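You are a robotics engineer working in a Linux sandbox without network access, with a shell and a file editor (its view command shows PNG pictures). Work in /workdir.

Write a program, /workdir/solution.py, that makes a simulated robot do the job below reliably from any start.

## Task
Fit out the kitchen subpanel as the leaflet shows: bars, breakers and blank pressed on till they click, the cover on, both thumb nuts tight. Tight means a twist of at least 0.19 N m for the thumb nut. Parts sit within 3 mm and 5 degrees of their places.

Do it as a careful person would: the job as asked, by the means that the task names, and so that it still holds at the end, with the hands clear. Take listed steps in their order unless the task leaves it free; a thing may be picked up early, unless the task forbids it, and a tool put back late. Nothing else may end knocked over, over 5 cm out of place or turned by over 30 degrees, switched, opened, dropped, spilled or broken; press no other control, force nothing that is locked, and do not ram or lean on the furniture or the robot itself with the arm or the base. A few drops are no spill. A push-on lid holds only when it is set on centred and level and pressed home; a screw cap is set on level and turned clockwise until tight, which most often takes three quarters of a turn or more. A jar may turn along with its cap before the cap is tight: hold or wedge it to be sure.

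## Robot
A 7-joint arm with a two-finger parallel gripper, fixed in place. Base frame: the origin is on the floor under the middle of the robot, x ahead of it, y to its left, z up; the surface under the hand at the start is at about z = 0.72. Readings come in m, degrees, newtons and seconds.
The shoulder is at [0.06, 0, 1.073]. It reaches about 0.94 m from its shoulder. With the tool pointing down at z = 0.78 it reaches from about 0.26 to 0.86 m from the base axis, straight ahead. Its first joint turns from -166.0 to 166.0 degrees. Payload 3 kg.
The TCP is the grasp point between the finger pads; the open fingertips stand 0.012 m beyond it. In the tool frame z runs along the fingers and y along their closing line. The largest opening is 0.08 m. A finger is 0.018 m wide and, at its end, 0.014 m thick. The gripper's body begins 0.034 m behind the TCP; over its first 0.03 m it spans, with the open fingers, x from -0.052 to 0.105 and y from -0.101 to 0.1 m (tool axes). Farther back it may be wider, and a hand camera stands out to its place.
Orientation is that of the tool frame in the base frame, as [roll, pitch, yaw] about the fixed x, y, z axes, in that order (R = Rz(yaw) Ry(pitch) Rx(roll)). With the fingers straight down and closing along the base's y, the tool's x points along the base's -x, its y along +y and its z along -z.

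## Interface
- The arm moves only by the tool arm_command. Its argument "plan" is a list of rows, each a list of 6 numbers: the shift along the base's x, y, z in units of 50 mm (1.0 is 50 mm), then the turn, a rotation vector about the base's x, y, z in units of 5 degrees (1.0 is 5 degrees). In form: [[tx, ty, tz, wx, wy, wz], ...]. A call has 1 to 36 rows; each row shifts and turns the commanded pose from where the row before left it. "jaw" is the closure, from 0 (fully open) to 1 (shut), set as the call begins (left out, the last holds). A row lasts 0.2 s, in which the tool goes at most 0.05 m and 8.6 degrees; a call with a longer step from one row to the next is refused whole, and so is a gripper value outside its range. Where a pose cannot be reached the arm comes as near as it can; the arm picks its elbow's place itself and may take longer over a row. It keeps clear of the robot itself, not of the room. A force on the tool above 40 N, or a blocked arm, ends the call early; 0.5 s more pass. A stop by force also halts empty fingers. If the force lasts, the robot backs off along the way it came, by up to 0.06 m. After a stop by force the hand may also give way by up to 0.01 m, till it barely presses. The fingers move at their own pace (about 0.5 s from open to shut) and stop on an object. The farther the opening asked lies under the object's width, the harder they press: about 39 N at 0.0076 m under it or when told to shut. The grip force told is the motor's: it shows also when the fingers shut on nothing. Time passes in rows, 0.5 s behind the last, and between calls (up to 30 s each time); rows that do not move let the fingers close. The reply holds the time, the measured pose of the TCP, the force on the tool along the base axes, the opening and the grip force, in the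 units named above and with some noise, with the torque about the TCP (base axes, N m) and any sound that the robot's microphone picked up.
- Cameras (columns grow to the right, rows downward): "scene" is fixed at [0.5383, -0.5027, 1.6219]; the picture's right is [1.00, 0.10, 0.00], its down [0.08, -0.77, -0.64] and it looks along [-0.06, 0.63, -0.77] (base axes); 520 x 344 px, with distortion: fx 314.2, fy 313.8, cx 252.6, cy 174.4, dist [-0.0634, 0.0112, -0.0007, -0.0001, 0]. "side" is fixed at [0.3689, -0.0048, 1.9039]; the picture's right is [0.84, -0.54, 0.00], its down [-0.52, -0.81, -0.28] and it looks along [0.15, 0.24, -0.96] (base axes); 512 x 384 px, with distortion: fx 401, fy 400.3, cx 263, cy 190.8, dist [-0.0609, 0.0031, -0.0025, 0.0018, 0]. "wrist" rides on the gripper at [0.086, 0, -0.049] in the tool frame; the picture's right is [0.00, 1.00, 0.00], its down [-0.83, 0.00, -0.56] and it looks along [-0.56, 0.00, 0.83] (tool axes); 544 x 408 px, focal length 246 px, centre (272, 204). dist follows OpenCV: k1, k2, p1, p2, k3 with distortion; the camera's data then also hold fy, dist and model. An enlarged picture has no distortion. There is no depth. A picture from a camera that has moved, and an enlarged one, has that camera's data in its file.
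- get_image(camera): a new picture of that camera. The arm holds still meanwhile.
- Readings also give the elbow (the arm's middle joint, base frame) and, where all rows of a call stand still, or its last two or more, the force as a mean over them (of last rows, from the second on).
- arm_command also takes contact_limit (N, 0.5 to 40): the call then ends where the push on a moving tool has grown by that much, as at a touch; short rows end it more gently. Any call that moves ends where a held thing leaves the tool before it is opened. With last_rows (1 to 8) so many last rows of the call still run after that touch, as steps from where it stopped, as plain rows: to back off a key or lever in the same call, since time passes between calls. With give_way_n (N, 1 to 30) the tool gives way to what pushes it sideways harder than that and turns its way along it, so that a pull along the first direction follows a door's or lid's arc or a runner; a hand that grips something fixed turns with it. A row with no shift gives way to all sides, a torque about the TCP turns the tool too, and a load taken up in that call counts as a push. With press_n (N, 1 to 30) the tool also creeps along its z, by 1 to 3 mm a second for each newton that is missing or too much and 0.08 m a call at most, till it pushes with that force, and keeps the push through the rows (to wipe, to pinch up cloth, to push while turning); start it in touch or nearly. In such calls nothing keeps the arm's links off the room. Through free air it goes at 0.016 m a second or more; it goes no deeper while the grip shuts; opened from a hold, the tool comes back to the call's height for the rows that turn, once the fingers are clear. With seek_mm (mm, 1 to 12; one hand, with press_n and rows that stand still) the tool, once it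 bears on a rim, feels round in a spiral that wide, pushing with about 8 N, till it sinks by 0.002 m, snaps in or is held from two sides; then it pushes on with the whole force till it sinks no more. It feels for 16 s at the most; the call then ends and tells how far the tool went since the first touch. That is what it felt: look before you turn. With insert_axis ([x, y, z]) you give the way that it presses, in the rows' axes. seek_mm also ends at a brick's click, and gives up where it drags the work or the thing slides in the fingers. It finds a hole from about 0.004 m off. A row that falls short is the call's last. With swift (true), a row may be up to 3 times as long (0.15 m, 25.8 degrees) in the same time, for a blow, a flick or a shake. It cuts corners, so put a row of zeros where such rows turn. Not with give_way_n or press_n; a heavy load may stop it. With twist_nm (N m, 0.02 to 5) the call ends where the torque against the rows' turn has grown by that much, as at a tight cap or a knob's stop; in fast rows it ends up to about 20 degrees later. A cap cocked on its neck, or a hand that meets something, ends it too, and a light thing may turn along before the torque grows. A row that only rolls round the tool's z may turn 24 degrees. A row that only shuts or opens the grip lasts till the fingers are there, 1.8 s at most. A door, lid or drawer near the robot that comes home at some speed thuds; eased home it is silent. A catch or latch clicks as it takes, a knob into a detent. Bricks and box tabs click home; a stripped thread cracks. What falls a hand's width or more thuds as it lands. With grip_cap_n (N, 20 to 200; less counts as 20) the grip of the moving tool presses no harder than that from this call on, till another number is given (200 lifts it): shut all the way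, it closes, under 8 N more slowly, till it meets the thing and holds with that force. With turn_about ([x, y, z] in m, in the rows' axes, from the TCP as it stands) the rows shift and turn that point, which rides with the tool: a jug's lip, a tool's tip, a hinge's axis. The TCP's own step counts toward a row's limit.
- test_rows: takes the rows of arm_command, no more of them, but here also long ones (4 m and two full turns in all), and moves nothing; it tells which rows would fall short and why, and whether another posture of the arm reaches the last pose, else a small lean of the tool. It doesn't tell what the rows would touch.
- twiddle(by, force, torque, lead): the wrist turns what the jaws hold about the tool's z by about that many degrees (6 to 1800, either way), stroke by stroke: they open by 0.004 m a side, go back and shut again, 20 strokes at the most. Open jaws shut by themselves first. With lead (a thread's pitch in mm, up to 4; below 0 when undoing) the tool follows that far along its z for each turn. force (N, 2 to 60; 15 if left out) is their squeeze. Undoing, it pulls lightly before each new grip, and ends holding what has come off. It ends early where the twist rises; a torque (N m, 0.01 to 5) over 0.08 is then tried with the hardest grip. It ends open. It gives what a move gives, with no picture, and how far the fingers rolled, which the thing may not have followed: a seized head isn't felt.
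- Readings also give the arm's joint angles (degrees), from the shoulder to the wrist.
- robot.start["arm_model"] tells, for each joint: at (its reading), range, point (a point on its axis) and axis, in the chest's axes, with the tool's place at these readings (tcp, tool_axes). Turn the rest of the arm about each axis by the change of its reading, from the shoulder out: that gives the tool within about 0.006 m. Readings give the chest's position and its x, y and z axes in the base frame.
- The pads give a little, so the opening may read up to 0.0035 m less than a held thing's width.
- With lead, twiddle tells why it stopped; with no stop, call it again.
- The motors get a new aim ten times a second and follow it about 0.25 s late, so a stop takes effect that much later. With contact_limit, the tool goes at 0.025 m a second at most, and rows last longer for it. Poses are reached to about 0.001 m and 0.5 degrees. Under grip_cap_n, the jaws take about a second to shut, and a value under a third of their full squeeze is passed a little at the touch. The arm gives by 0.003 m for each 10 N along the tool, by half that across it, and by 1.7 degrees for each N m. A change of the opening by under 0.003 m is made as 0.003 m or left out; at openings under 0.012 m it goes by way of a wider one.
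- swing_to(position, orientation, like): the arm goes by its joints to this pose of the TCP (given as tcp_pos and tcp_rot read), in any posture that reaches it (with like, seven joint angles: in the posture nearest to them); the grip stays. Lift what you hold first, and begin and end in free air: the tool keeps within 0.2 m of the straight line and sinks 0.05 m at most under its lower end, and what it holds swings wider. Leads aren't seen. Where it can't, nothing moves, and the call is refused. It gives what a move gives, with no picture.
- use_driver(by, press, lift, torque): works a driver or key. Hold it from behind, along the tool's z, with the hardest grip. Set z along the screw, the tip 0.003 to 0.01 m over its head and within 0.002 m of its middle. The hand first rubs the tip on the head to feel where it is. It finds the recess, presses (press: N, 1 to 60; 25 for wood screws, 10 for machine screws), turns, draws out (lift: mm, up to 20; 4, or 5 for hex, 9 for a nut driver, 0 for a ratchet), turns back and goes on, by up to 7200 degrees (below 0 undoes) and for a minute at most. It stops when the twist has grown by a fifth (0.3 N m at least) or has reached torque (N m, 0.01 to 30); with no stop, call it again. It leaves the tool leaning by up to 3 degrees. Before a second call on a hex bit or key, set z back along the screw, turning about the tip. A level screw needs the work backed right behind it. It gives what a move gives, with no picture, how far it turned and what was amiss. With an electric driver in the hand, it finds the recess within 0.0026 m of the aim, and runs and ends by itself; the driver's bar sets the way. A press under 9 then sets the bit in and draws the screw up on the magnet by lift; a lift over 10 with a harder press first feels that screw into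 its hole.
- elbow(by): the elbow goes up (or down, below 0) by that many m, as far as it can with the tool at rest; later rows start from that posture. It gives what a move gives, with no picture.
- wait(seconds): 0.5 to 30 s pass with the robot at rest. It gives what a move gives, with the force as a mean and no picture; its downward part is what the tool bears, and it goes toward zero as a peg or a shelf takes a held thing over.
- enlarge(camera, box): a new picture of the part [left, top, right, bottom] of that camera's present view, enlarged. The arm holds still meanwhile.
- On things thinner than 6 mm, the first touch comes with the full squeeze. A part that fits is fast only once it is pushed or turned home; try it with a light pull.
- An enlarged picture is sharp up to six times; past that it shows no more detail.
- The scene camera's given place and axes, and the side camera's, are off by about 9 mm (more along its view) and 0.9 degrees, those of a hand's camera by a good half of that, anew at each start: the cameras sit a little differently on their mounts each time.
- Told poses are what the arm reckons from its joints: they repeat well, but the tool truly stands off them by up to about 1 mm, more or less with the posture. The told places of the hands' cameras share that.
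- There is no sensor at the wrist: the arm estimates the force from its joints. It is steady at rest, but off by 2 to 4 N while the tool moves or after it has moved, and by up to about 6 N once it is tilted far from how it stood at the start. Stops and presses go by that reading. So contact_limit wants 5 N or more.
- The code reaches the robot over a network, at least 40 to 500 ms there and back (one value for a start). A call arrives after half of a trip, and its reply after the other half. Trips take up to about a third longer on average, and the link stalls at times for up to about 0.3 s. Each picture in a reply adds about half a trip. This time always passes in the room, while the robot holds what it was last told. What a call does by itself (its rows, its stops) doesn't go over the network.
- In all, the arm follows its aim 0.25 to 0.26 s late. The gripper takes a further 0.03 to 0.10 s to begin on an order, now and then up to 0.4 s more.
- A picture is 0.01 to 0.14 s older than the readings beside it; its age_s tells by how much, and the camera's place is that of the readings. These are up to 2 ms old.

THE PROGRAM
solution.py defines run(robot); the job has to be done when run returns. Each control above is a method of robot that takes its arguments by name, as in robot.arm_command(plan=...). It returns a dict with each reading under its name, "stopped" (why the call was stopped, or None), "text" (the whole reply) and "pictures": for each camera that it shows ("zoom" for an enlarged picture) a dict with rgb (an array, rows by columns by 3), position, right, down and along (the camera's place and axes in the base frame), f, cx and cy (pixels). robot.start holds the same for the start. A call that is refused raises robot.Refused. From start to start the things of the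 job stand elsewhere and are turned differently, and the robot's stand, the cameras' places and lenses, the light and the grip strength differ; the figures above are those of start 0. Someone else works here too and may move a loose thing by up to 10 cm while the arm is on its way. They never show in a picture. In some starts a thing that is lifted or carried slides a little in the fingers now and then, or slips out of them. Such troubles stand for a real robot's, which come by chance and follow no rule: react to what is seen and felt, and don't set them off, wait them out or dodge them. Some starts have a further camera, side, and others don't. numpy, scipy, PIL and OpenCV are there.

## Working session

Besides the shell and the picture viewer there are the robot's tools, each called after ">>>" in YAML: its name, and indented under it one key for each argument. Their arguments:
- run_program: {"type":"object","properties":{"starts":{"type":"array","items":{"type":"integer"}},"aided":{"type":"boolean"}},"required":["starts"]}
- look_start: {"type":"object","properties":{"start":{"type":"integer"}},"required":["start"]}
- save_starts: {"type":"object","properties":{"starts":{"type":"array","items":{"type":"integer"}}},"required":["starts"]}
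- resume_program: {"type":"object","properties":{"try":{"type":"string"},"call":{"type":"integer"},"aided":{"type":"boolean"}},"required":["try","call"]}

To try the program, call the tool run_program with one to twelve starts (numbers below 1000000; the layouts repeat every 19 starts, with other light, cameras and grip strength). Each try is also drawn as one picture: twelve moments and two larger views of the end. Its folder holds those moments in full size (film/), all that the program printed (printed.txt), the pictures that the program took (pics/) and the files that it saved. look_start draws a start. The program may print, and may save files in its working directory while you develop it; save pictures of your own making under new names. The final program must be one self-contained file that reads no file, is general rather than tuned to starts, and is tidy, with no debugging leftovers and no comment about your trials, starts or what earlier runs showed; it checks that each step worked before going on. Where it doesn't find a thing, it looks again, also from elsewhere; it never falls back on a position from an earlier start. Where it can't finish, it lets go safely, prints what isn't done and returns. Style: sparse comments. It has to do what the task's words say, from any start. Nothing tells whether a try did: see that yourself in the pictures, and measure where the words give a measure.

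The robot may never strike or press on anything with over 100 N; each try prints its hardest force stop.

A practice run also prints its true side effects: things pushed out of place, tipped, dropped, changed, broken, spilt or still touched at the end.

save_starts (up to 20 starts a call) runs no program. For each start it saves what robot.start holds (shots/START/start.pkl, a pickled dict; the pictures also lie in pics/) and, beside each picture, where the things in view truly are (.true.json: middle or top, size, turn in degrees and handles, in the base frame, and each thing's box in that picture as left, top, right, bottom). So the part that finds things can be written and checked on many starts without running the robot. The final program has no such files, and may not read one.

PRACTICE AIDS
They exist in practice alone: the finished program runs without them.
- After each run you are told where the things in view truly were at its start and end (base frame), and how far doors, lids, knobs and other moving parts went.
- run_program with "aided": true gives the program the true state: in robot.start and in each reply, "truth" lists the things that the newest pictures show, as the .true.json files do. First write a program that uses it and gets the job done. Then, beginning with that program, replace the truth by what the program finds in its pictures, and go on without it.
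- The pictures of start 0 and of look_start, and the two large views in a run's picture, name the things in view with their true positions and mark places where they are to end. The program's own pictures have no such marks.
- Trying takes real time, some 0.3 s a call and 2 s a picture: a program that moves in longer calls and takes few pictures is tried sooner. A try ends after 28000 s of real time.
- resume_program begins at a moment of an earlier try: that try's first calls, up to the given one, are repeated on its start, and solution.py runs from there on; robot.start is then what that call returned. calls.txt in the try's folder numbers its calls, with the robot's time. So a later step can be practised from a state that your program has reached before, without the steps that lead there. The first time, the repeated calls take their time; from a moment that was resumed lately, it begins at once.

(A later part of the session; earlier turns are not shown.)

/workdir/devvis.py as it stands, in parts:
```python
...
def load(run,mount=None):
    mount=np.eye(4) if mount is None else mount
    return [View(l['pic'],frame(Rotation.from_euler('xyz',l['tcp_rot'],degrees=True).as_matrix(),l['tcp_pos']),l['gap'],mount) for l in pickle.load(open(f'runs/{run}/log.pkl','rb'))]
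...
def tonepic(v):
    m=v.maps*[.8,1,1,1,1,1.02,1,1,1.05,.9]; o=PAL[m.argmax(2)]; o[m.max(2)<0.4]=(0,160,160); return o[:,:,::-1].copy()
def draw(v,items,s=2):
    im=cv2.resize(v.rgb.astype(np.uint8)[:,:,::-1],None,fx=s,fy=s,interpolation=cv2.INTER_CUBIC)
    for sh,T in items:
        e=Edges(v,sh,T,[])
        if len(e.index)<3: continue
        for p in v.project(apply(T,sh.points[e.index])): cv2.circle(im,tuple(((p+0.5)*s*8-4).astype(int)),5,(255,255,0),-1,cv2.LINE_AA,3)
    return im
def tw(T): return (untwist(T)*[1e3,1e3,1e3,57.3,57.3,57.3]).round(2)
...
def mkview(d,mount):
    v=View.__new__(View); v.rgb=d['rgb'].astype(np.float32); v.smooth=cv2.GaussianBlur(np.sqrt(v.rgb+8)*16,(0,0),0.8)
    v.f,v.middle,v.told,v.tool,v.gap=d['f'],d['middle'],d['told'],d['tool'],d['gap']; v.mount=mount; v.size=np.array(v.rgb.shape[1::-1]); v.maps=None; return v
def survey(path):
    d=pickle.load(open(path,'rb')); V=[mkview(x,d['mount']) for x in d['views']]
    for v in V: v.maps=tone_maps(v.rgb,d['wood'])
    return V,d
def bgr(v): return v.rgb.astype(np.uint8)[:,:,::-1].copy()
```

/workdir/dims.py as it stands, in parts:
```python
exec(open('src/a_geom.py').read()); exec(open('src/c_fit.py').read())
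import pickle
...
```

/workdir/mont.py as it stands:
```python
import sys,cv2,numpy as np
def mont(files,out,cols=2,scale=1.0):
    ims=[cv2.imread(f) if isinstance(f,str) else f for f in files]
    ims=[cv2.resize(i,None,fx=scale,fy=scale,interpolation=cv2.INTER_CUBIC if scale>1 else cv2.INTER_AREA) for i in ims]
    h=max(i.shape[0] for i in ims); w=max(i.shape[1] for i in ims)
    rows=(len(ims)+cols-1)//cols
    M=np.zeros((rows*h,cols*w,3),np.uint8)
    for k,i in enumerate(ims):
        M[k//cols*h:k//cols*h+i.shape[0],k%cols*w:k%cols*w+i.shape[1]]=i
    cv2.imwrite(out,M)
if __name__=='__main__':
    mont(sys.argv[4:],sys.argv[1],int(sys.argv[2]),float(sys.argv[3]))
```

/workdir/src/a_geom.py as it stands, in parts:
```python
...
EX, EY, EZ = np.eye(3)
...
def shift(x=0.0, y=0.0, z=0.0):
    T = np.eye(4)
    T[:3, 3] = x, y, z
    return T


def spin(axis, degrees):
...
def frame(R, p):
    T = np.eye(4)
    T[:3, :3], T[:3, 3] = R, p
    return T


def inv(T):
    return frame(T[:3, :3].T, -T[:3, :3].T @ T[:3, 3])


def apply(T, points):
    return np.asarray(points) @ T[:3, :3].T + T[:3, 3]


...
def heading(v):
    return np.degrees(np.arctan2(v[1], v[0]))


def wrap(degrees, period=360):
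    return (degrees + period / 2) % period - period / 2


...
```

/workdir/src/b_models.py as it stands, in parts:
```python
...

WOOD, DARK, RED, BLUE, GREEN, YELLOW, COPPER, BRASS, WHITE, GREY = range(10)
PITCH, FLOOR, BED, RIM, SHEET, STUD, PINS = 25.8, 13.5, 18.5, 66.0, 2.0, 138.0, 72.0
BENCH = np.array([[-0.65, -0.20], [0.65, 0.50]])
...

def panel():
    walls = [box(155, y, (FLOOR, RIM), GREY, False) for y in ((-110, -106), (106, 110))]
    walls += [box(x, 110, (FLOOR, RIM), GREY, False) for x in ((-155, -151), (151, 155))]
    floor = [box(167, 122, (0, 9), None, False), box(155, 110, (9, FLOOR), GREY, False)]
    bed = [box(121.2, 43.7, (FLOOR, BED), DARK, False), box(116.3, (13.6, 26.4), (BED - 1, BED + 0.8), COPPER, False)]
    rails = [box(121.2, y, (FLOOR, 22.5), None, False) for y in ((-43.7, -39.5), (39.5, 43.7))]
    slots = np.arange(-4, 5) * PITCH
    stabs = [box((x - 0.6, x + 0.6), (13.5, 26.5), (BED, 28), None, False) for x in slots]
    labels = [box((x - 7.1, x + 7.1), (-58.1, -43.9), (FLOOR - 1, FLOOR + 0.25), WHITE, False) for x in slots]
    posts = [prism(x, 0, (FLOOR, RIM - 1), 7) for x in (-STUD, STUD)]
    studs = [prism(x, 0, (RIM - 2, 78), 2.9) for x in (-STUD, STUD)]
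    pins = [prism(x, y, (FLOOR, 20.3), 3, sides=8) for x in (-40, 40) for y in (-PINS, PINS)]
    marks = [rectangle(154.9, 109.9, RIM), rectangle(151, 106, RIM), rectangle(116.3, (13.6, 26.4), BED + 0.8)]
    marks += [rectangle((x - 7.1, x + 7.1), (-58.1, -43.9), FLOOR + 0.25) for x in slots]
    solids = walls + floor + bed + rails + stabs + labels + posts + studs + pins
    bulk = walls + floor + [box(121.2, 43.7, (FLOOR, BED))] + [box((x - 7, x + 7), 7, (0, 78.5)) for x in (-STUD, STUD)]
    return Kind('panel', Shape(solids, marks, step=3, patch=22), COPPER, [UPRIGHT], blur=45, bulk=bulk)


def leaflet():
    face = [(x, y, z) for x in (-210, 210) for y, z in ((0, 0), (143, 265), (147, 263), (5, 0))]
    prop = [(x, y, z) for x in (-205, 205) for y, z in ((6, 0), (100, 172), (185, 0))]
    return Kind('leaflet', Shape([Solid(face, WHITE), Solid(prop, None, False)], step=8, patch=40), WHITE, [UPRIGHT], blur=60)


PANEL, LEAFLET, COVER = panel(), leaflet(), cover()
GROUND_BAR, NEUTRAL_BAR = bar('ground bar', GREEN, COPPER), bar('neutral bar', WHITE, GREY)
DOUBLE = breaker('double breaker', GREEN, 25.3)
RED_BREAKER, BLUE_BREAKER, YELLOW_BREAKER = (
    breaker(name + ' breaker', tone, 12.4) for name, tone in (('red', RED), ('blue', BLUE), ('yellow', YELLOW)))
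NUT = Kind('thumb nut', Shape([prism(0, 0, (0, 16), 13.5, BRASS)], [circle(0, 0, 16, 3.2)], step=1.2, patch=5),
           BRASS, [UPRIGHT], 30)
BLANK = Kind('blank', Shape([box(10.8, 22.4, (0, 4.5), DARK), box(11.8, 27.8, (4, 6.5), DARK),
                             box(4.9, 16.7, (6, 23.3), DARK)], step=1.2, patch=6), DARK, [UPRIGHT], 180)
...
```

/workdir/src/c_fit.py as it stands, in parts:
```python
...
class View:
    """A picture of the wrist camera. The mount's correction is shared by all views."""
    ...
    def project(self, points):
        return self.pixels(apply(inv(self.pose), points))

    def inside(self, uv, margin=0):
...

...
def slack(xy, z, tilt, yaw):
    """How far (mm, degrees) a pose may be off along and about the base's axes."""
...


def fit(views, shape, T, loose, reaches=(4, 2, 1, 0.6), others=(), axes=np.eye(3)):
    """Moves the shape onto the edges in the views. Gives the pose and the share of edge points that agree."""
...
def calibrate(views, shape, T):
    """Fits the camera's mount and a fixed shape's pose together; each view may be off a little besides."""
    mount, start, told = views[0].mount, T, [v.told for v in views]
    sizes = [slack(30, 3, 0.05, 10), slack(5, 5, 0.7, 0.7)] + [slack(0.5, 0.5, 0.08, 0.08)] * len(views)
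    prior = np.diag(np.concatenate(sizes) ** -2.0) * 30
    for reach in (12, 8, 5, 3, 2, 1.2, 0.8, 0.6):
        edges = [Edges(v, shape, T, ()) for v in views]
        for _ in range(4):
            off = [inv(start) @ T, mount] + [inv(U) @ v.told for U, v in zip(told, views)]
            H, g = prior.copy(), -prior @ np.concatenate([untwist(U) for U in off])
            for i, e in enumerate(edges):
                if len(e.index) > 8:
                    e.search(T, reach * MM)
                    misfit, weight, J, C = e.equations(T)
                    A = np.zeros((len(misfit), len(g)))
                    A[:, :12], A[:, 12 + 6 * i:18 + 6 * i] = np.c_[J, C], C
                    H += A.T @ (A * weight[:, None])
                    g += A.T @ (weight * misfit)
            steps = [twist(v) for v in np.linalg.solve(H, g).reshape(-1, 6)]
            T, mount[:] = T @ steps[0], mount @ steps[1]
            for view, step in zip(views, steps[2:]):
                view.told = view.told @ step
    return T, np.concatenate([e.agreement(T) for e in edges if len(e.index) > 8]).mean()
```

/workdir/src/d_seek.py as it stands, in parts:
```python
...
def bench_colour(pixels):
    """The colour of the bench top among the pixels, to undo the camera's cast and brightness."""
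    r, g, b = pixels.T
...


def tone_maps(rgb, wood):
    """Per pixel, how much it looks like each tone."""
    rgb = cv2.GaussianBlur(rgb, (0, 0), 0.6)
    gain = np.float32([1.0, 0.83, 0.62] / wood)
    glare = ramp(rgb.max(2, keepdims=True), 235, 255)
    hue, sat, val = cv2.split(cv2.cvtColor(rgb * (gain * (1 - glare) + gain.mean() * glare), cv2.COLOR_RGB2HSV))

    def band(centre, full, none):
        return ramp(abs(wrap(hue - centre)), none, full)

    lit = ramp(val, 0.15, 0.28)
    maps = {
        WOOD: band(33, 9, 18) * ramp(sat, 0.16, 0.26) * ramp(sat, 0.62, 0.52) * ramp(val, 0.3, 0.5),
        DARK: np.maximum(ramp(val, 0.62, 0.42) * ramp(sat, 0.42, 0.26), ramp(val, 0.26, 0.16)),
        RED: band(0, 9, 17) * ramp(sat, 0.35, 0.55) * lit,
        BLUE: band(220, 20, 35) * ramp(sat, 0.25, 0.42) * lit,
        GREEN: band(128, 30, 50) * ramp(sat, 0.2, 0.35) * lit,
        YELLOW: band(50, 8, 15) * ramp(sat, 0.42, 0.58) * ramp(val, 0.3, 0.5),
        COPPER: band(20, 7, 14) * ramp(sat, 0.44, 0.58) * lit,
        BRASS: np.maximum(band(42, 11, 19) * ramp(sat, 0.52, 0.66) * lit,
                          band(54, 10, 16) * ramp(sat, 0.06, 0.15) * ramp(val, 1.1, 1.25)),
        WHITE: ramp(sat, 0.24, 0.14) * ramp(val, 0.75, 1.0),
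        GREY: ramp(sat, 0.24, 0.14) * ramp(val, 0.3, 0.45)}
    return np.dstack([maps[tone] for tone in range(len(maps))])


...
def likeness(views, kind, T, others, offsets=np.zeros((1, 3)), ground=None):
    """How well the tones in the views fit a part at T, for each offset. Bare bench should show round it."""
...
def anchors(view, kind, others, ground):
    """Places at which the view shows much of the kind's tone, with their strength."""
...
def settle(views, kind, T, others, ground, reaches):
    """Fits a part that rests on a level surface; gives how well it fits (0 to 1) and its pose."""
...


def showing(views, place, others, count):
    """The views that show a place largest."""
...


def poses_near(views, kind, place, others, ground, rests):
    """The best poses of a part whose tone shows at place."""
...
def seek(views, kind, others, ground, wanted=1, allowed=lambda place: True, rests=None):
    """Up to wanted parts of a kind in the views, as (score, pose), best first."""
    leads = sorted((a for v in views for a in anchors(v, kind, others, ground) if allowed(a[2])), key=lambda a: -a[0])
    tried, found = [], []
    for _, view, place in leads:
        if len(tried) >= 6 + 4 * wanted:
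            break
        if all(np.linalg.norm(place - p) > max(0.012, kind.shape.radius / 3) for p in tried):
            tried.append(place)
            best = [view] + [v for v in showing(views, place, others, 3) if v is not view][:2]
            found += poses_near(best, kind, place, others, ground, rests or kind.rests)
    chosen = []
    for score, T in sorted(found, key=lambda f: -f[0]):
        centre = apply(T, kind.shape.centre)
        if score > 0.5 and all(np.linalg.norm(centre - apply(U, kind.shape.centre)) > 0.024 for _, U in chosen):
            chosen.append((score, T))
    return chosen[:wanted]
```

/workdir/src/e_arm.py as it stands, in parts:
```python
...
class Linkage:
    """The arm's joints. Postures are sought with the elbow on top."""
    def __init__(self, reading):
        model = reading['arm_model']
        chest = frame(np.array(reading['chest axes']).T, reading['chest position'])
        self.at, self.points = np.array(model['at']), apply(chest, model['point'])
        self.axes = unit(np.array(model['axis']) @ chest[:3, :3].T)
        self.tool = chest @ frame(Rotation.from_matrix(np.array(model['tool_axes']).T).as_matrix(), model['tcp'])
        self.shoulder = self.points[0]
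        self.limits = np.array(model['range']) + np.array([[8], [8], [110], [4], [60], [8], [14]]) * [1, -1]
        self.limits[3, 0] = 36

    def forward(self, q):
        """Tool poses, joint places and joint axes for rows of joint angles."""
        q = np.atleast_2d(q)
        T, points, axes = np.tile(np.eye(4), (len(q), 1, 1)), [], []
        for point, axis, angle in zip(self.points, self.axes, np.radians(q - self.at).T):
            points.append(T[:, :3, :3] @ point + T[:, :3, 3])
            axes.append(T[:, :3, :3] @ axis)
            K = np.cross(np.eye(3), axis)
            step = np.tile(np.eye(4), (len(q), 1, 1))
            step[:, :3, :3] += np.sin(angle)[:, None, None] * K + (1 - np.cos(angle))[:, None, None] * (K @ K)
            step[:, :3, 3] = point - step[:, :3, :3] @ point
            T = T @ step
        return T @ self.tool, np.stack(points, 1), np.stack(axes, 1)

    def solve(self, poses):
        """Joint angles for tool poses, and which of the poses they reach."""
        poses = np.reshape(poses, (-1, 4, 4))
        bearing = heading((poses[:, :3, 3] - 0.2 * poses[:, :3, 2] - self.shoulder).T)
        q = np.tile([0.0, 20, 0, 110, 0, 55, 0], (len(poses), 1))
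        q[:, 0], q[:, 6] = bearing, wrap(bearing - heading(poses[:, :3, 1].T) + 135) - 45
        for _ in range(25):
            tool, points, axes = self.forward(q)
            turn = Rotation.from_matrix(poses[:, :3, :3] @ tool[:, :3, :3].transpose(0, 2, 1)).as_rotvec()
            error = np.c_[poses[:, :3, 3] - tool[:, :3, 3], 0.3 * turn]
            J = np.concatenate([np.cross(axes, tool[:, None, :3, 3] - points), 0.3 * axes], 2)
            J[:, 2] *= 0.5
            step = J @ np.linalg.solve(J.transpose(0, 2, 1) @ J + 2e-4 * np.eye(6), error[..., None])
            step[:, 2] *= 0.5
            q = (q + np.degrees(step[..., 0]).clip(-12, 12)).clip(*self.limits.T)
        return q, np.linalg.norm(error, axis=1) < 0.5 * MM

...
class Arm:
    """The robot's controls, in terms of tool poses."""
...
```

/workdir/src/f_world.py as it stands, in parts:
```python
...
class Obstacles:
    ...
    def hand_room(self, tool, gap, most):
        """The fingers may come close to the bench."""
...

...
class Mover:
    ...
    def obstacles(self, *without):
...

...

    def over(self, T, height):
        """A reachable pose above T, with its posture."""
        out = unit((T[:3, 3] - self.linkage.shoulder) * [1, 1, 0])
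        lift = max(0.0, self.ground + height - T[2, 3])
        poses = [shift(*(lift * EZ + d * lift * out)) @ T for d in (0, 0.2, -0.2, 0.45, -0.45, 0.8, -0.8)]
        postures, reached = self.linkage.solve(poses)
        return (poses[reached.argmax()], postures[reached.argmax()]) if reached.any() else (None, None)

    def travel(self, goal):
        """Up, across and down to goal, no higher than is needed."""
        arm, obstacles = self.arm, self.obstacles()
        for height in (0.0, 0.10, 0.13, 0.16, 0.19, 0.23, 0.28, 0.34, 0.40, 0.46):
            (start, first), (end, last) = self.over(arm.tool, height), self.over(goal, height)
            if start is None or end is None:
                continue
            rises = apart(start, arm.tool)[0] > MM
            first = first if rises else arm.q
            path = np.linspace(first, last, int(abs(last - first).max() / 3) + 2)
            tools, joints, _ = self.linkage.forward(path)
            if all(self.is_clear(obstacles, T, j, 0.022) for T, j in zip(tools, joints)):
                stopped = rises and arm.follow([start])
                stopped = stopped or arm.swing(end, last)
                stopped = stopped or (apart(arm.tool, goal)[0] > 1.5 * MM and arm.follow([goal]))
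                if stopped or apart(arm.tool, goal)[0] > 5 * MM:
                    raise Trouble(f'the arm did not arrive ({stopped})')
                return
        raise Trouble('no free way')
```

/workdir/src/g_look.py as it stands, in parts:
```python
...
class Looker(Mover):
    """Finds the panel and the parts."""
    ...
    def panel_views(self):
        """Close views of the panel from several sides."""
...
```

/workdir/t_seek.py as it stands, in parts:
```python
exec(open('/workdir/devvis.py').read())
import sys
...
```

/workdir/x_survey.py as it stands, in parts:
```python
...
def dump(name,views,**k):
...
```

View /workdir/v/a.png

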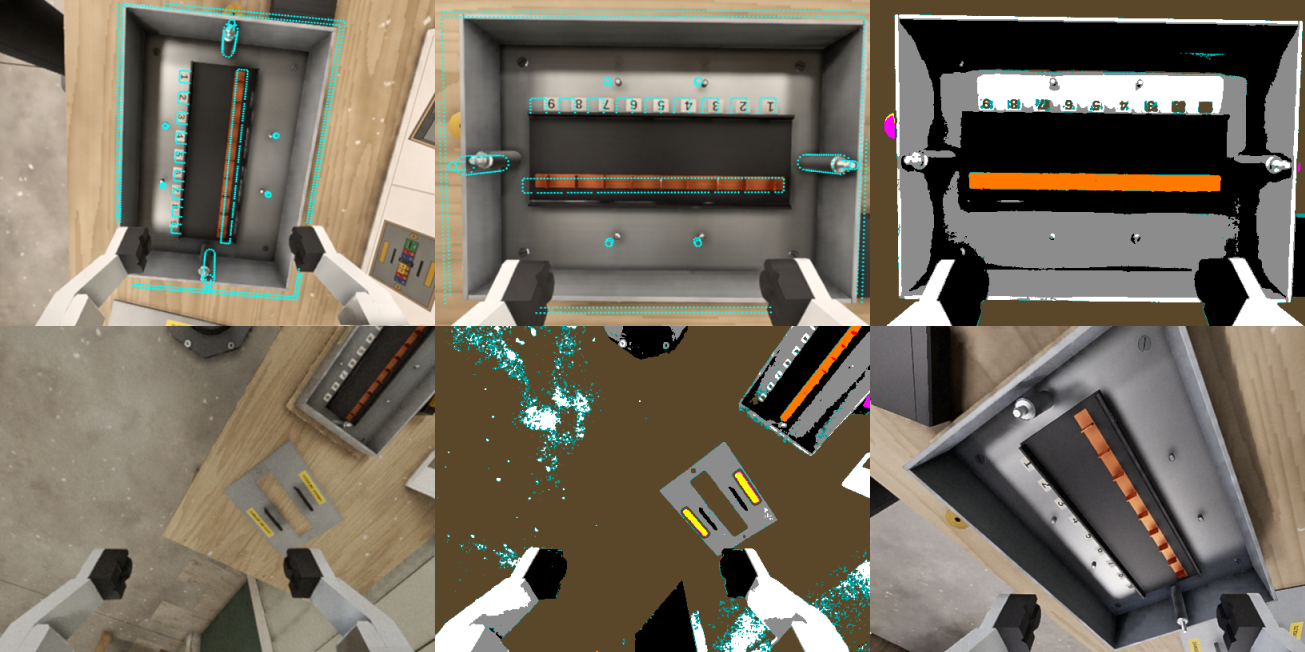

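```bash
cd /workdir && cat >> devvis.py <<'E'
class Fake:
    class Refused(Exception): pass
    def __init__(s,n):
        s.start=pickle.load(open(f'/workdir/shots/{n%19}/start.pkl','rb')); s.L=Linkage(s.start); s.q=np.array(s.start['joint angles']); s.T=s.L.forward(s.q)[0][0]; s.gap=0.08; s.n=0
    def reply(s):
        s.n+=1
        return {'stopped':None,'text':'','t':0,'tcp_pos':s.T[:3,3].tolist(),'tcp_rot':Rotation.from_matrix(s.T[:3,:3]).as_euler('xyz',degrees=True).tolist(),'joint angles':s.q.tolist(),'finger_gap':s.gap,'wrist_force':[0,0,0],'wrist_torque':[0,0,0],'grip_force':0}
    def swing_to(s,position,orientation,like):
        s.T=frame(Rotation.from_euler('xyz',orientation,degrees=True).as_matrix(),position); s.q=np.array(like); return s.reply()
    def arm_command(s,plan,jaw=None,**k):
        for r in plan:
            r=np.array(r); s.T=frame(Rotation.from_rotvec(r[3:]*5,degrees=True).as_matrix()@s.T[:3,:3],s.T[:3,3]+r[:3]*0.05)
        s.q=s.L.solve(s.T)[0][0]
        if jaw is not None: s.gap=0.08*(1-jaw)
        return s.reply()
def picviews(run,mount):
    V=[]
    for f in sorted(glob.glob(f'runs/{run}/pics/*.json')):
        if 'true' in f or 'scene' in f or 'side' in f or '/000_' in f: continue
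        c=json.load(open(f)); c['rgb']=cv2.imread(f[:-4]+'png')[:,:,::-1]; v=View(c,np.eye(4),0.08,mount); V.append(v)
    cam=Arm(Fake(0)).camera
    for v in V: v.tool=v.told@inv(cam)
    return V
E
python3 - <<'E'
p='src/b_models.py'; s=open(p).read()
s=s.replace("BRASS, WHITE, GREY = range(10)","BRASS, WHITE, GREY, DULL = range(11)")
a=s.index("def panel"); b=s.index("def leaflet")
s=s[:a]+s[a:b].replace("GREY","DULL")+s[b:]
open(p,'w').write(s)
p='src/d_seek.py'; s=open(p).read()
s=s.replace("    return np.dstack([maps[tone]","    maps[DULL] = np.maximum(maps[DARK], maps[GREY])\n    return np.dstack([maps[tone]")
open(p,'w').write(s)
p='devvis.py'; s=open(p).read()
s=s.replace("m=v.maps*[","m=v.maps[...,:10]*[")
open(p,'w').write(s)
E
python3 - <<'E'
exec(open('/workdir/devvis.py').read())
for run in ('011_start13','010_start9','010_start7'):
    m=np.eye(4); V=picviews(run,m)[:7]; w=bench_colour(np.vstack([p.rgb.reshape(-1,3) for p in V]))
    for v in V: v.maps=tone_maps(v.rgb,w)
    f=seek(V,PANEL,[],0.72,2); print([(round(a,2),T[:3,3].round(3),round(heading(T[:,0]),1)) for a,T in f])
    if '9' in run:
        j=Looker(Fake(9)); j.panel=f[0][1]; j.view=lambda a:print(j.arm.q.round())
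        try: j.panel_views()
        except Trouble as e: print(e)
d=pickle.load(open(f'runs/010_start7/raw.pkl','rb')); m=np.eye(4); V=[mkview(x,m) for x in d['views']][d['n']:]
T=shift(0.5445,0.1905,.72)@spin(EZ,-45)
for v in V:
    U,a=fit([v],PANEL.shape,T,slack(30,30,2,5),(20,14,10,6,4,2,1)); print(tw(inv(v.pose)@T@inv(U)@v.pose),a)
for T0 in (d['panel'],T):
    m[:]=np.eye(4); V=[mkview(x,m) for x in d['views']][d['n']:]
    U,a=calibrate(V,PANEL.shape,T0); print(a,tw(m),U[:3,3],heading(U[:,0]))
E
```

```text
[]
[(np.float64(0.66), array([0.616, 0.262, 0.717]), np.float64(-44.9))]
[ 30.  25.  -0. 110.   0.  45. 105.]
[15. 30.  4. 99. 21. 66. 47.]
[ 24.  11.   2. 139.  21.  19.   6.]
[ 30.  50.  -1.  64.  -7.  97. -15.]
[ 21.  11.   2. 138.  13.  20. -34.]
[ 27.  13.  -3. 132. -24.  25. -46.]
[ 39.  22.  -7. 116. -33.  44. -74.]
[  23.   30.    0.  101.   -0.   49. -148.]
[(np.float64(0.55), array([0.552, 0.19 , 0.719]), np.float64(-44.0))]
[  0.92  -1.94 -10.85  -0.43   0.16  -0.06] 0.6244041944709247
[ -1.73  -2.62 -13.03  -0.09   0.28   0.04] 0.881768953068592
[ -2.22  -4.03 -13.24  -0.34   0.43   0.17] 0.7895196506550218
[ -1.9   -3.28 -13.44  -0.17   0.23   0.07] 0.9158091674462114
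[ -1.53  -3.96 -13.19  -0.32   0.27   0.05] 0.8469217970049917
[ -1.92  -4.35 -13.06  -0.36   0.36   0.09] 0.8275261324041812
[ -2.28  -3.24 -13.32  -0.13   0.4    0.03] 0.8689717925386715
[ -2.31  -3.78 -13.01  -0.26   0.47   0.09] 0.7607879924953096
0.5090273076055066 [-1.59 -4.39 -8.97 -0.43  0.23  0.  ] [0.5472 0.1906 0.7186] -44.91685052254736
0.8319872596974178 [ -1.54  -3.66 -13.17  -0.24   0.26   0.24] [0.5444 0.1907 0.7199] -45.1957726972994
```

```bash
cd /workdir && cat runs/010_start9/calls.txt | tail -8; python3 - <<'E'
exec(open('/workdir/devvis.py').read())
m=np.eye(4); V=picviews('011_start13',m)[:7]; w=bench_colour(np.vstack([p.rgb.reshape(-1,3) for p in V]))
for v in V: v.maps=tone_maps(v.rgb,w)
L=sorted((a for v in V for a in anchors(v,PANEL,[],0.72)),key=lambda a:-a[0]); print([(round(a[0],2),a[2].round(2)) for a in L[:14]])
mont([tonepic(v) for v in V[2:6]]+[bgr(v) for v in V[2:6]],'v/a.png',4,0.6)
V=picviews('010_start9',m); j=Looker(Fake(9)); j.panel=shift(.616,.262,.717)@spin(EZ,-44.9)
for v in V[7:]: print(v.tool[:3,3],j.linkage.solve(v.tool), j.obstacles().hand_room(v.tool,0.08,0.1))
E
```

```text
13 17.8 s get_image
14 20.6 s swing_to
15 20.9 s get_image
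16 30.6 s swing_to
17 32.6 s swing_to
18 35.3 s swing_to
19 37.0 s arm_command
20 37.3 s enlarge
[(np.float32(0.22), array([ 0.6 , -0.31,  0.74])), (np.float32(0.19), array([0.52, 0.24, 0.74])), (np.float32(0.18), array([0.51, 0.26, 0.74])), (np.float32(0.18), array([0.48, 0.27, 0.74])), (np.float32(0.18), array([0.49, 0.26, 0.74])), (np.float32(0.15), array([-0.29, -1.01,  0.74])), (np.float32(0.14), array([0.25, 0.48, 0.74])), (np.float32(0.14), array([ 0.6 , -0.29,  0.74])), (np.float32(0.1), array([ 0.14, -0.83,  0.74])), (np.float32(0.1), array([0.25, 0.49, 0.74])), (np.float32(0.1), array([0.42, 0.45, 0.74])), (np.float32(0.08), array([0.45, 0.48, 0.74])), (np.float32(0.07), array([0.25, 0.5 , 0.74])), (np.float32(0.06), array([0.24, 0.49, 0.74]))]
[0.6005 0.3176 0.9063] (array([[ 31.0455,  24.8567,  -0.5775, 109.9196,  -0.0221,  45.1227, 105.    ]]), array([False])) 0.1
```

```bash
cd /workdir && python3 - <<'E'
exec(open('/workdir/devvis.py').read())
m=np.eye(4); V=picviews('011_start13',m)[:7]; w=bench_colour(np.vstack([p.rgb.reshape(-1,3) for p in V]))
for v in V: v.maps=tone_maps(v.rgb,w)
L=sorted((a for v in V for a in anchors(v,PANEL,[],0.72)),key=lambda a:-a[0])
_,view,place=L[1]
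best=[view]+[v for v in showing(V,place,[],3) if v is not view][:2]
f=poses_near(best,PANEL,place,[],0.72,PANEL.rests); print([(round(a,2),T[:3,3].round(3),round(heading(T[:,0]),1),likeness(best,PANEL,T,[],ground=.72)) for a,T in f])
mont([draw(v,[(PANEL.shape,f[0][1])],1) for v in best]+[tonepic(v) for v in best],'v/a.png',3,0.8)
E
```

```text
[(np.float64(0.49), array([0.49 , 0.242, 0.72 ]), np.float64(-44.7), array([0.5871]))]
```

View /workdir/v/a.png

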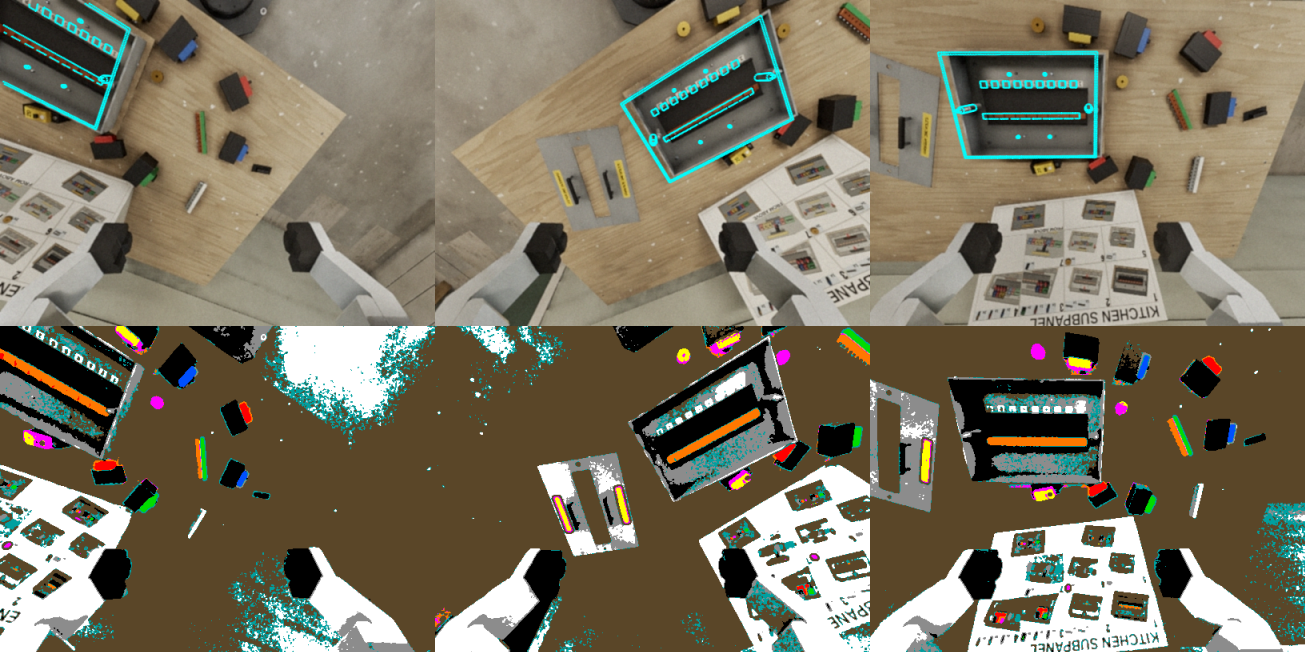

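```bash
cd /workdir && python3 - <<'E'
p='src/c_fit.py'; s=open(p).read()
s=s.replace('''    sizes = [slack(30, 3, 0.05, 10), slack(5, 5, 0.7, 0.7)] + [slack(0.5, 0.5, 0.08, 0.08)] * len(views)
    prior = np.diag(np.concatenate(sizes) ** -2.0) * 30
    for reach in (12, 8, 5, 3, 2, 1.2, 0.8, 0.6):''','''    sizes = [slack(30, 1, 0.01, 10), slack(8, 8, 0.5, 0.5)] + [slack(0.1, 0.1, 0.015, 0.015)] * len(views)
    prior = np.diag(np.concatenate(sizes) ** -2.0)
    for reach in (18, 14, 10, 7, 5, 3, 2, 1.2, 0.8, 0.6):''')
open(p,'w').write(s)
p='src/d_seek.py'; s=open(p).read()
s=s.replace("if score > 0.5 and all(","if score > 0.4 and all(")
open(p,'w').write(s)
p='src/e_arm.py'; s=open(p).read()
a=s.index("        self.limits = np.array(model"); b=s.index("    def forward")
s=s[:a]+'''        self.limits = np.array(model['range']) + [1.5, -1.5]
        self.easy = self.limits + np.array([[7], [7], [110], [3], [60], [7], [14]]) * [1, -1]
        self.easy[3, 0] = 36

'''+s[b:]
a=s.index("    def solve"); b=s.index("        for _ in range(25)")
s=s[:a]+'''    def solve(self, poses, start=None):
        """Joint angles for tool poses, and which they reach: well within the joints' ranges, or else from start on."""
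        poses = np.reshape(poses, (-1, 4, 4))
        q = np.tile([0.0, 20, 0, 110, 0, 55, 0] if start is None else start, (len(poses), 1))
        limits = self.easy if start is None else self.limits
        if start is None:
            q[:, 0] = heading((poses[:, :3, 3] - 0.2 * poses[:, :3, 2] - self.shoulder).T)
            q[:, 6] = wrap(q[:, 0] - heading(poses[:, :3, 1].T) + 135) - 45
'''+s[b:]
s=s.replace(".clip(*self.limits.T)",".clip(*limits.T)")
open(p,'w').write(s)
p='src/f_world.py'; s=open(p).read()
s=s.replace("def over(self, T, height):","def over(self, T, height, start=None):").replace("self.linkage.solve(poses)\n","self.linkage.solve(poses, start)\n").replace("self.over(arm.tool, height), self","self.over(arm.tool, height, arm.q), self")
s=s.replace('''            first = first if rises else arm.q
''','')
open(p,'w').write(s)
E
cat >> src/d_seek.py <<'E'


def find_leaflet(views, panel, others):
    """The leaflet stands behind the panel and roughly faces the way it does."""
    grid = np.array([(x, y, 0) for x in np.arange(-0.42, 0.43, 0.02) for y in np.arange(0.12, 0.42, 0.012)])
    offsets, trials = grid @ panel[:3, :3].T, []
    for yaw in range(-45, 46, 5):
        T = panel @ spin(EZ, yaw)
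        scores = likeness(views, LEAFLET, T, (), offsets, panel[2, 3])
        trials.append((scores.max(), shift(*offsets[scores.argmax()]) @ T))
    trials.sort(key=lambda trial: -trial[0])
    return max((settle(views, LEAFLET, T, others, panel[2, 3], (16, 10, 6, 4, 2)) for _, T in trials[:4]), key=lambda f: f[0])
E
cat >> devvis.py <<'E'
SURV={s:glob.glob(f'/workdir/runs/*_start{s}/survey.pkl') for s in range(19)}
SURV={s:sorted(f)[-1] for s,f in SURV.items() if f}
def truth(s):
    seen={}
    for c in ['side','scene','wrist']:
        for t in json.load(open(f'/workdir/shots/{s%19}/pics/000_{c}.true.json'))['things']: seen[(t['name'],tuple(t['centre']))]=t
    return list(seen.values())
def bench_wood(V,panel):
    pts=apply(panel,[(x,y,0) for x in np.arange(-.6,.6,.02) for y in np.arange(-.18,.2,.02) if abs(x)>.2]); px=[]
    for v in V:
        uv=v.project(pts); ok=v.inside(uv,2); px.append(v.rgb[uv[ok,1].astype(int),uv[ok,0].astype(int)])
    px=np.vstack(px); r,g,b=px.T; w=(r-b)/(r+1); return np.median(px[(r>g)&(g>b)&(r>70)&(w<.6)&(w>np.median(w)*.8)],0)
E
python3 - <<'E'
exec(open('/workdir/devvis.py').read())
ims=[]
for s,f in SURV.items():
    if s==7: continue
    V,d=survey(f); P=d['panel']; a,b,c=d['n']; F=V[:a]+V[a+b:]; w=bench_wood(F,P)
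    for v in V: v.maps=tone_maps(v.rgb,w)
    t=time.time(); sc,T=find_leaflet(F,P,[(PANEL.bulk,P)]); print(s,d['wood'],w,round(sc,2),tw(inv(P)@T),round(time.time()-t,1))
    v=showing(V[:a],apply(T,[0,0.02,0.04]),[],1)[0]; ims.append(draw(v,[(LEAFLET.shape,T)],1))
mont(ims,'v/a.png',4,0.6)
E
```

```text
0 [161. 139. 115.] [179. 156. 127.] 0.75 [  7.91 280.75   0.15   0.02   0.01  -8.28] 2.5
1 [173. 147. 115.] [194. 166. 127.] 0.78 [ 77.51 299.4    0.45  -0.04  -0.11  -3.05] 2.6
2 [161. 137. 113.] [179. 156. 128.] 0.5 [-20.79 219.76   0.69   0.01   0.01  -6.76] 2.7
3 [147. 125.  98.] [175. 148. 111.] 0.79 [-58.88 288.07   0.09  -0.03   0.03   4.82] 2.6
4 [155. 132. 109.] [173. 150. 122.] 0.74 [-38.65 254.81   0.28   0.01   0.01   5.29] 2.4
5 [140. 118.  89.] [157. 131.  97.] 0.81 [-46.29 278.58   0.44  -0.01  -0.04   1.44] 2.6
6 [162. 145. 112.] [174. 159. 125.] 0.52 [-213.05  291.46    0.18    0.     -0.01    2.07] 2.3
8 [156. 134. 102.] [175. 153. 115.] 0.79 [ 77.7  306.25   0.82   0.02  -0.05   0.11] 2.6
10 [156. 132.  98.] [171. 146. 107.] 0.81 [-52.83 296.56   0.34  -0.02   0.06  -4.01] 2.4
11 [143. 121.  94.] [155. 133. 102.] 0.76 [-76.57 239.3    0.76  -0.01  -0.02   4.07] 2.6
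12 [170. 147. 115.] [183. 160. 125.] 0.66 [ 19.64 277.88   0.43   0.01  -0.04   2.45] 2.6
14 [143. 120.  94.] [163. 137. 104.] 0.79 [-102.88  291.      0.62   -0.03    0.07   -2.15] 2.6
15 [167. 149. 120.] [183. 165. 133.] 0.72 [  7.97 307.57   0.36  -0.03   0.05   1.09] 2.7
16 [169. 146. 116.] [187. 164. 131.] 0.69 [ 95.41 290.96   0.24  -0.05  -0.05  -6.08] 2.7
17 [160. 139. 107.] [174.  151.5 114. ] 0.81 [136.   237.21   0.88  -0.06  -0.03   4.83] 2.7
18 [176. 150. 116.] [190. 165. 127.] 0.79 [-90.65 279.41   0.36  -0.03   0.01   2.94] 2.7
```

View /workdir/v/a.png

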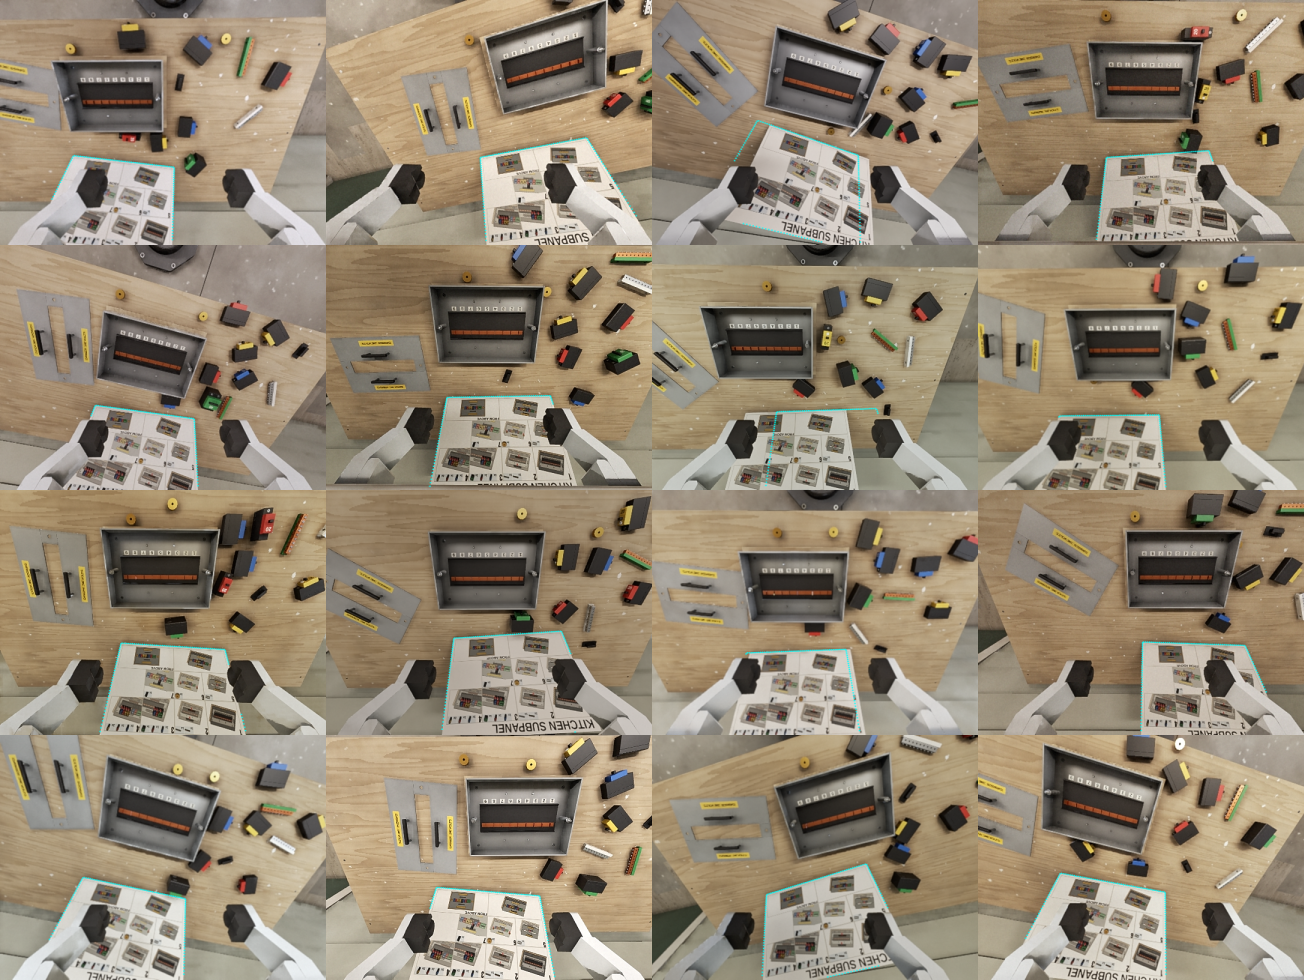

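```bash
cd /workdir && python3 - <<'E'
p='src/d_seek.py'; s=open(p).read()
a=s.index("    trials.sort(key=lambda trial: -trial[0])\n    return max((settle(views, LEAFLET")
s=s[:a]+'''    best = max(trials, key=lambda trial: trial[0])[1]
    fits = [settle(views, LEAFLET, best @ shift(x=d), others, panel[2, 3], (24, 16, 10, 6, 4, 2))
            for d in np.arange(-0.16, 0.17, 0.04)]
    return max(fits, key=lambda f: f[0])
'''
open(p,'w').write(s)
E
cat > t_seek.py <<'E'
exec(open('/workdir/devvis.py').read())
import sys
cv2.setNumThreads(1)
for s in eval(sys.argv[1]):
    if s not in SURV or s==7: continue
    V,d=survey(SURV[s]); P=d['panel']; a,b,c=d['n']; F=V[:a]+V[a+b:]; w=bench_wood(F,P); TR=truth(s)
    for v in V: v.maps=tone_maps(v.rgb,w)
    t=time.time(); sc,T=find_leaflet(F,P,[(PANEL.bulk,P)]); o=[f'L {sc:.2f}']
    others=[(PANEL.bulk,P),(LEAFLET.bulk,T)]; out=[('leaflet',T)]
    def allowed(p):
        q=apply(inv(P),p)[:2]; return (q>BENCH[0]).all() and (q<BENCH[1]-.02).all() and (abs(q)>[.15,.105]).any()
    for kind,n in [(COVER,1),(DOUBLE,1),(RED_BREAKER,2),(BLUE_BREAKER,2),(YELLOW_BREAKER,2),(GROUND_BAR,1),(NUT,2),(NEUTRAL_BAR,1),(BLANK,1)]:
        f=seek(F if kind is COVER else V,kind,others,P[2,3],n+1,allowed); r=[]
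        tr=[x for x in TR if kind.name in x['name']]
        for i,(sc,T) in enumerate(f):
            c=apply(T,kind.shape.centre); e=min([np.linalg.norm(c-x['centre'])*1e3 for x in tr]+[999])
            r.append(f"{sc:.2f}"+(f"/{e:.0f}" if i<n else 'x')+('!!!' if i<n and e>5 else ''))
        o.append(kind.name[:3]+' '+','.join(r)+('MISSING' if len(f)<n else ''))
        others+=[(kind.bulk,T) for _,T in f[:n]]; out+=[(kind.name,T) for _,T in f[:n]]
    pickle.dump(dict(panel=P,things=out,mount=d['mount'],wood=w),open(f'lay/{s}.pkl','wb'))
    print(s,' '.join(o),round(time.time()-t),flush=True)
E
mkdir -p lay; export OMP_NUM_THREADS=1 OPENBLAS_NUM_THREADS=1; python3 t_seek.py "range(0,9)" > a.txt & python3 t_seek.py "range(9,19)" > b.txt; wait; cat a.txt b.txt
```

```text
0 L 0.75 cov 0.81/3,0.44x dou 0.80/3 red 0.84/2,0.78/2,0.45x blu 0.88/2,0.67/9!!! yel 0.85/2,0.68/1,0.48x gro 0.72/3,0.56x thu 0.79/1,0.74/1,0.57x neu 0.70/6!!!,0.62x bla 0.78/2,0.69x 34
1 L 0.78 cov 0.91/0 dou 0.87/2 red 0.87/1,0.85/1 blu 0.84/1,0.72/1 yel 0.84/2,0.47/682!!!,0.46x gro 0.81/2,0.59x thu 0.74/1,0.73/1,0.56x neu 0.84/1,0.59x bla 0.86/2,0.58x 28
2 L 0.62 cov 0.94/1 dou 0.86/1 red 0.81/1,0.71/5!!! blu 0.80/1,0.73/1 yel 0.68/0,0.62/1,0.52x gro 0.72/11!!!,0.47x thu 0.85/1,0.73/1,0.48x neu 0.58/452!!!,0.52x bla 0.79/2,0.54x 30
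3 L 0.79 cov 0.94/1,0.41x dou 0.82/2,0.43x red 0.84/0,0.84/0 blu 0.85/1,0.76/1 yel 0.76/1,0.76/0,0.54x gro 0.85/1 thu 0.84/1,0.83/1,0.41x neu 0.83/1,0.60x bla 0.84/2,0.78x 30
4 L 0.74 cov 0.87/0 dou 0.85/2,0.41x red 0.89/1MISSING blu 0.87/1,0.86/2 yel 0.82/1,0.72/1,0.46x gro 0.86/2,0.60x thu 0.83/1,0.78/1,0.61x neu 0.53/500!!!,0.49x bla 0.79/2,0.73x 29
5 L 0.81 cov 0.92/1 dou 0.85/1 red 0.91/1,0.81/0 blu 0.87/1,0.74/1 yel 0.86/0,0.73/1,0.60x gro 0.60/2,0.40x thu 0.85/1,0.82/1,0.64x neu 0.83/1,0.75x bla 0.82/2,0.78x 29
6 L 0.69 cov 0.76/2 dou 0.87/1 red 0.87/1,0.83/1 blu 0.86/1,0.80/0 yel 0.83/1,0.59/22!!!,0.49x gro 0.81/1,0.66x thu 0.78/0,0.76/1,0.59x neu 0.71/0,0.45x bla 0.85/2,0.73x 27
8 L 0.79 cov 0.90/1 dou 0.75/0 red 0.86/1,0.76/1 blu 0.82/1MISSING yel 0.78/2,0.70/2,0.49x gro 0.78/5!!!,0.63x thu 0.83/1,0.75/1,0.57x neu 0.57/804!!!,0.56x bla 0.76/1,0.65x 25
10 L 0.82 cov 0.93/1 dou 0.89/1 red 0.81/1,0.81/1,0.42x blu 0.82/1,0.81/1 yel 0.88/1,0.85/1,0.51x gro 0.63/5!!!,0.51x thu 0.83/1,0.81/0,0.55x neu 0.82/1,0.65x bla 0.79/1,0.51x 32
11 L 0.76 cov 0.90/1 dou 0.84/1,0.63x red 0.91/0,0.90/1 blu 0.83/1,0.77/0 yel 0.74/0,0.73/0,0.56x gro 0.62/4,0.48x thu 0.84/1,0.74/0,0.47x neu 0.56/162!!!,0.55x bla 0.81/2,0.64x 29
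12 L 0.77 cov 0.87/1 dou 0.79/2 red 0.85/1,0.84/1 blu 0.81/0,0.78/1 yel 0.77/2,0.75/1,0.54x gro 0.71/1,0.49x thu 0.79/1,0.72/0,0.60x neu 0.62/10!!!,0.59x bla 0.74/2,0.68x 27
14 L 0.79 cov 0.93/1 dou 0.85/0 red 0.88/1,0.86/1 blu 0.82/1MISSING yel 0.89/1,0.87/1,0.48x gro 0.69/1,0.40x thu 0.83/1,0.79/1,0.42x neu 0.79/1,0.59x bla 0.82/3,0.60x 27
15 L 0.72 cov 0.89/2 dou 0.83/2 red 0.86/1,0.84/2 blu 0.84/1MISSING yel 0.75/1,0.74/1,0.48x gro 0.81/2,0.57x thu 0.83/1,0.75/2,0.41x neu 0.73/4,0.68x bla 0.77/2,0.60x 28
16 L 0.69 cov 0.88/0 dou 0.91/1 red 0.85/1,0.80/1 blu 0.89/1MISSING yel 0.85/1,0.72/1,0.48x gro 0.86/2,0.64x thu 0.87/0,0.79/1,0.56x neu 0.66/5,0.57x bla 0.85/1,0.63x 28
17 L 0.81 cov 0.94/1 dou 0.82/1 red 0.85/1,0.77/1 blu 0.84/1,0.78/0 yel 0.64/0,0.63/7!!!,0.51x gro 0.77/2,0.48x thu 0.81/1,0.72/1,0.53x neu 0.63/547!!!,0.59x bla 0.78/2,0.68x 28
18 L 0.79 cov 0.84/1 dou 0.80/4 red 0.86/2,0.80/2 blu 0.80/1,0.50/8!!! yel 0.78/1,0.71/2,0.53x gro 0.79/2,0.56x thu 0.76/3,0.42/306!!!,0.41x neu 0.74/0,0.55x bla 0.72/1,0.68x 25
```

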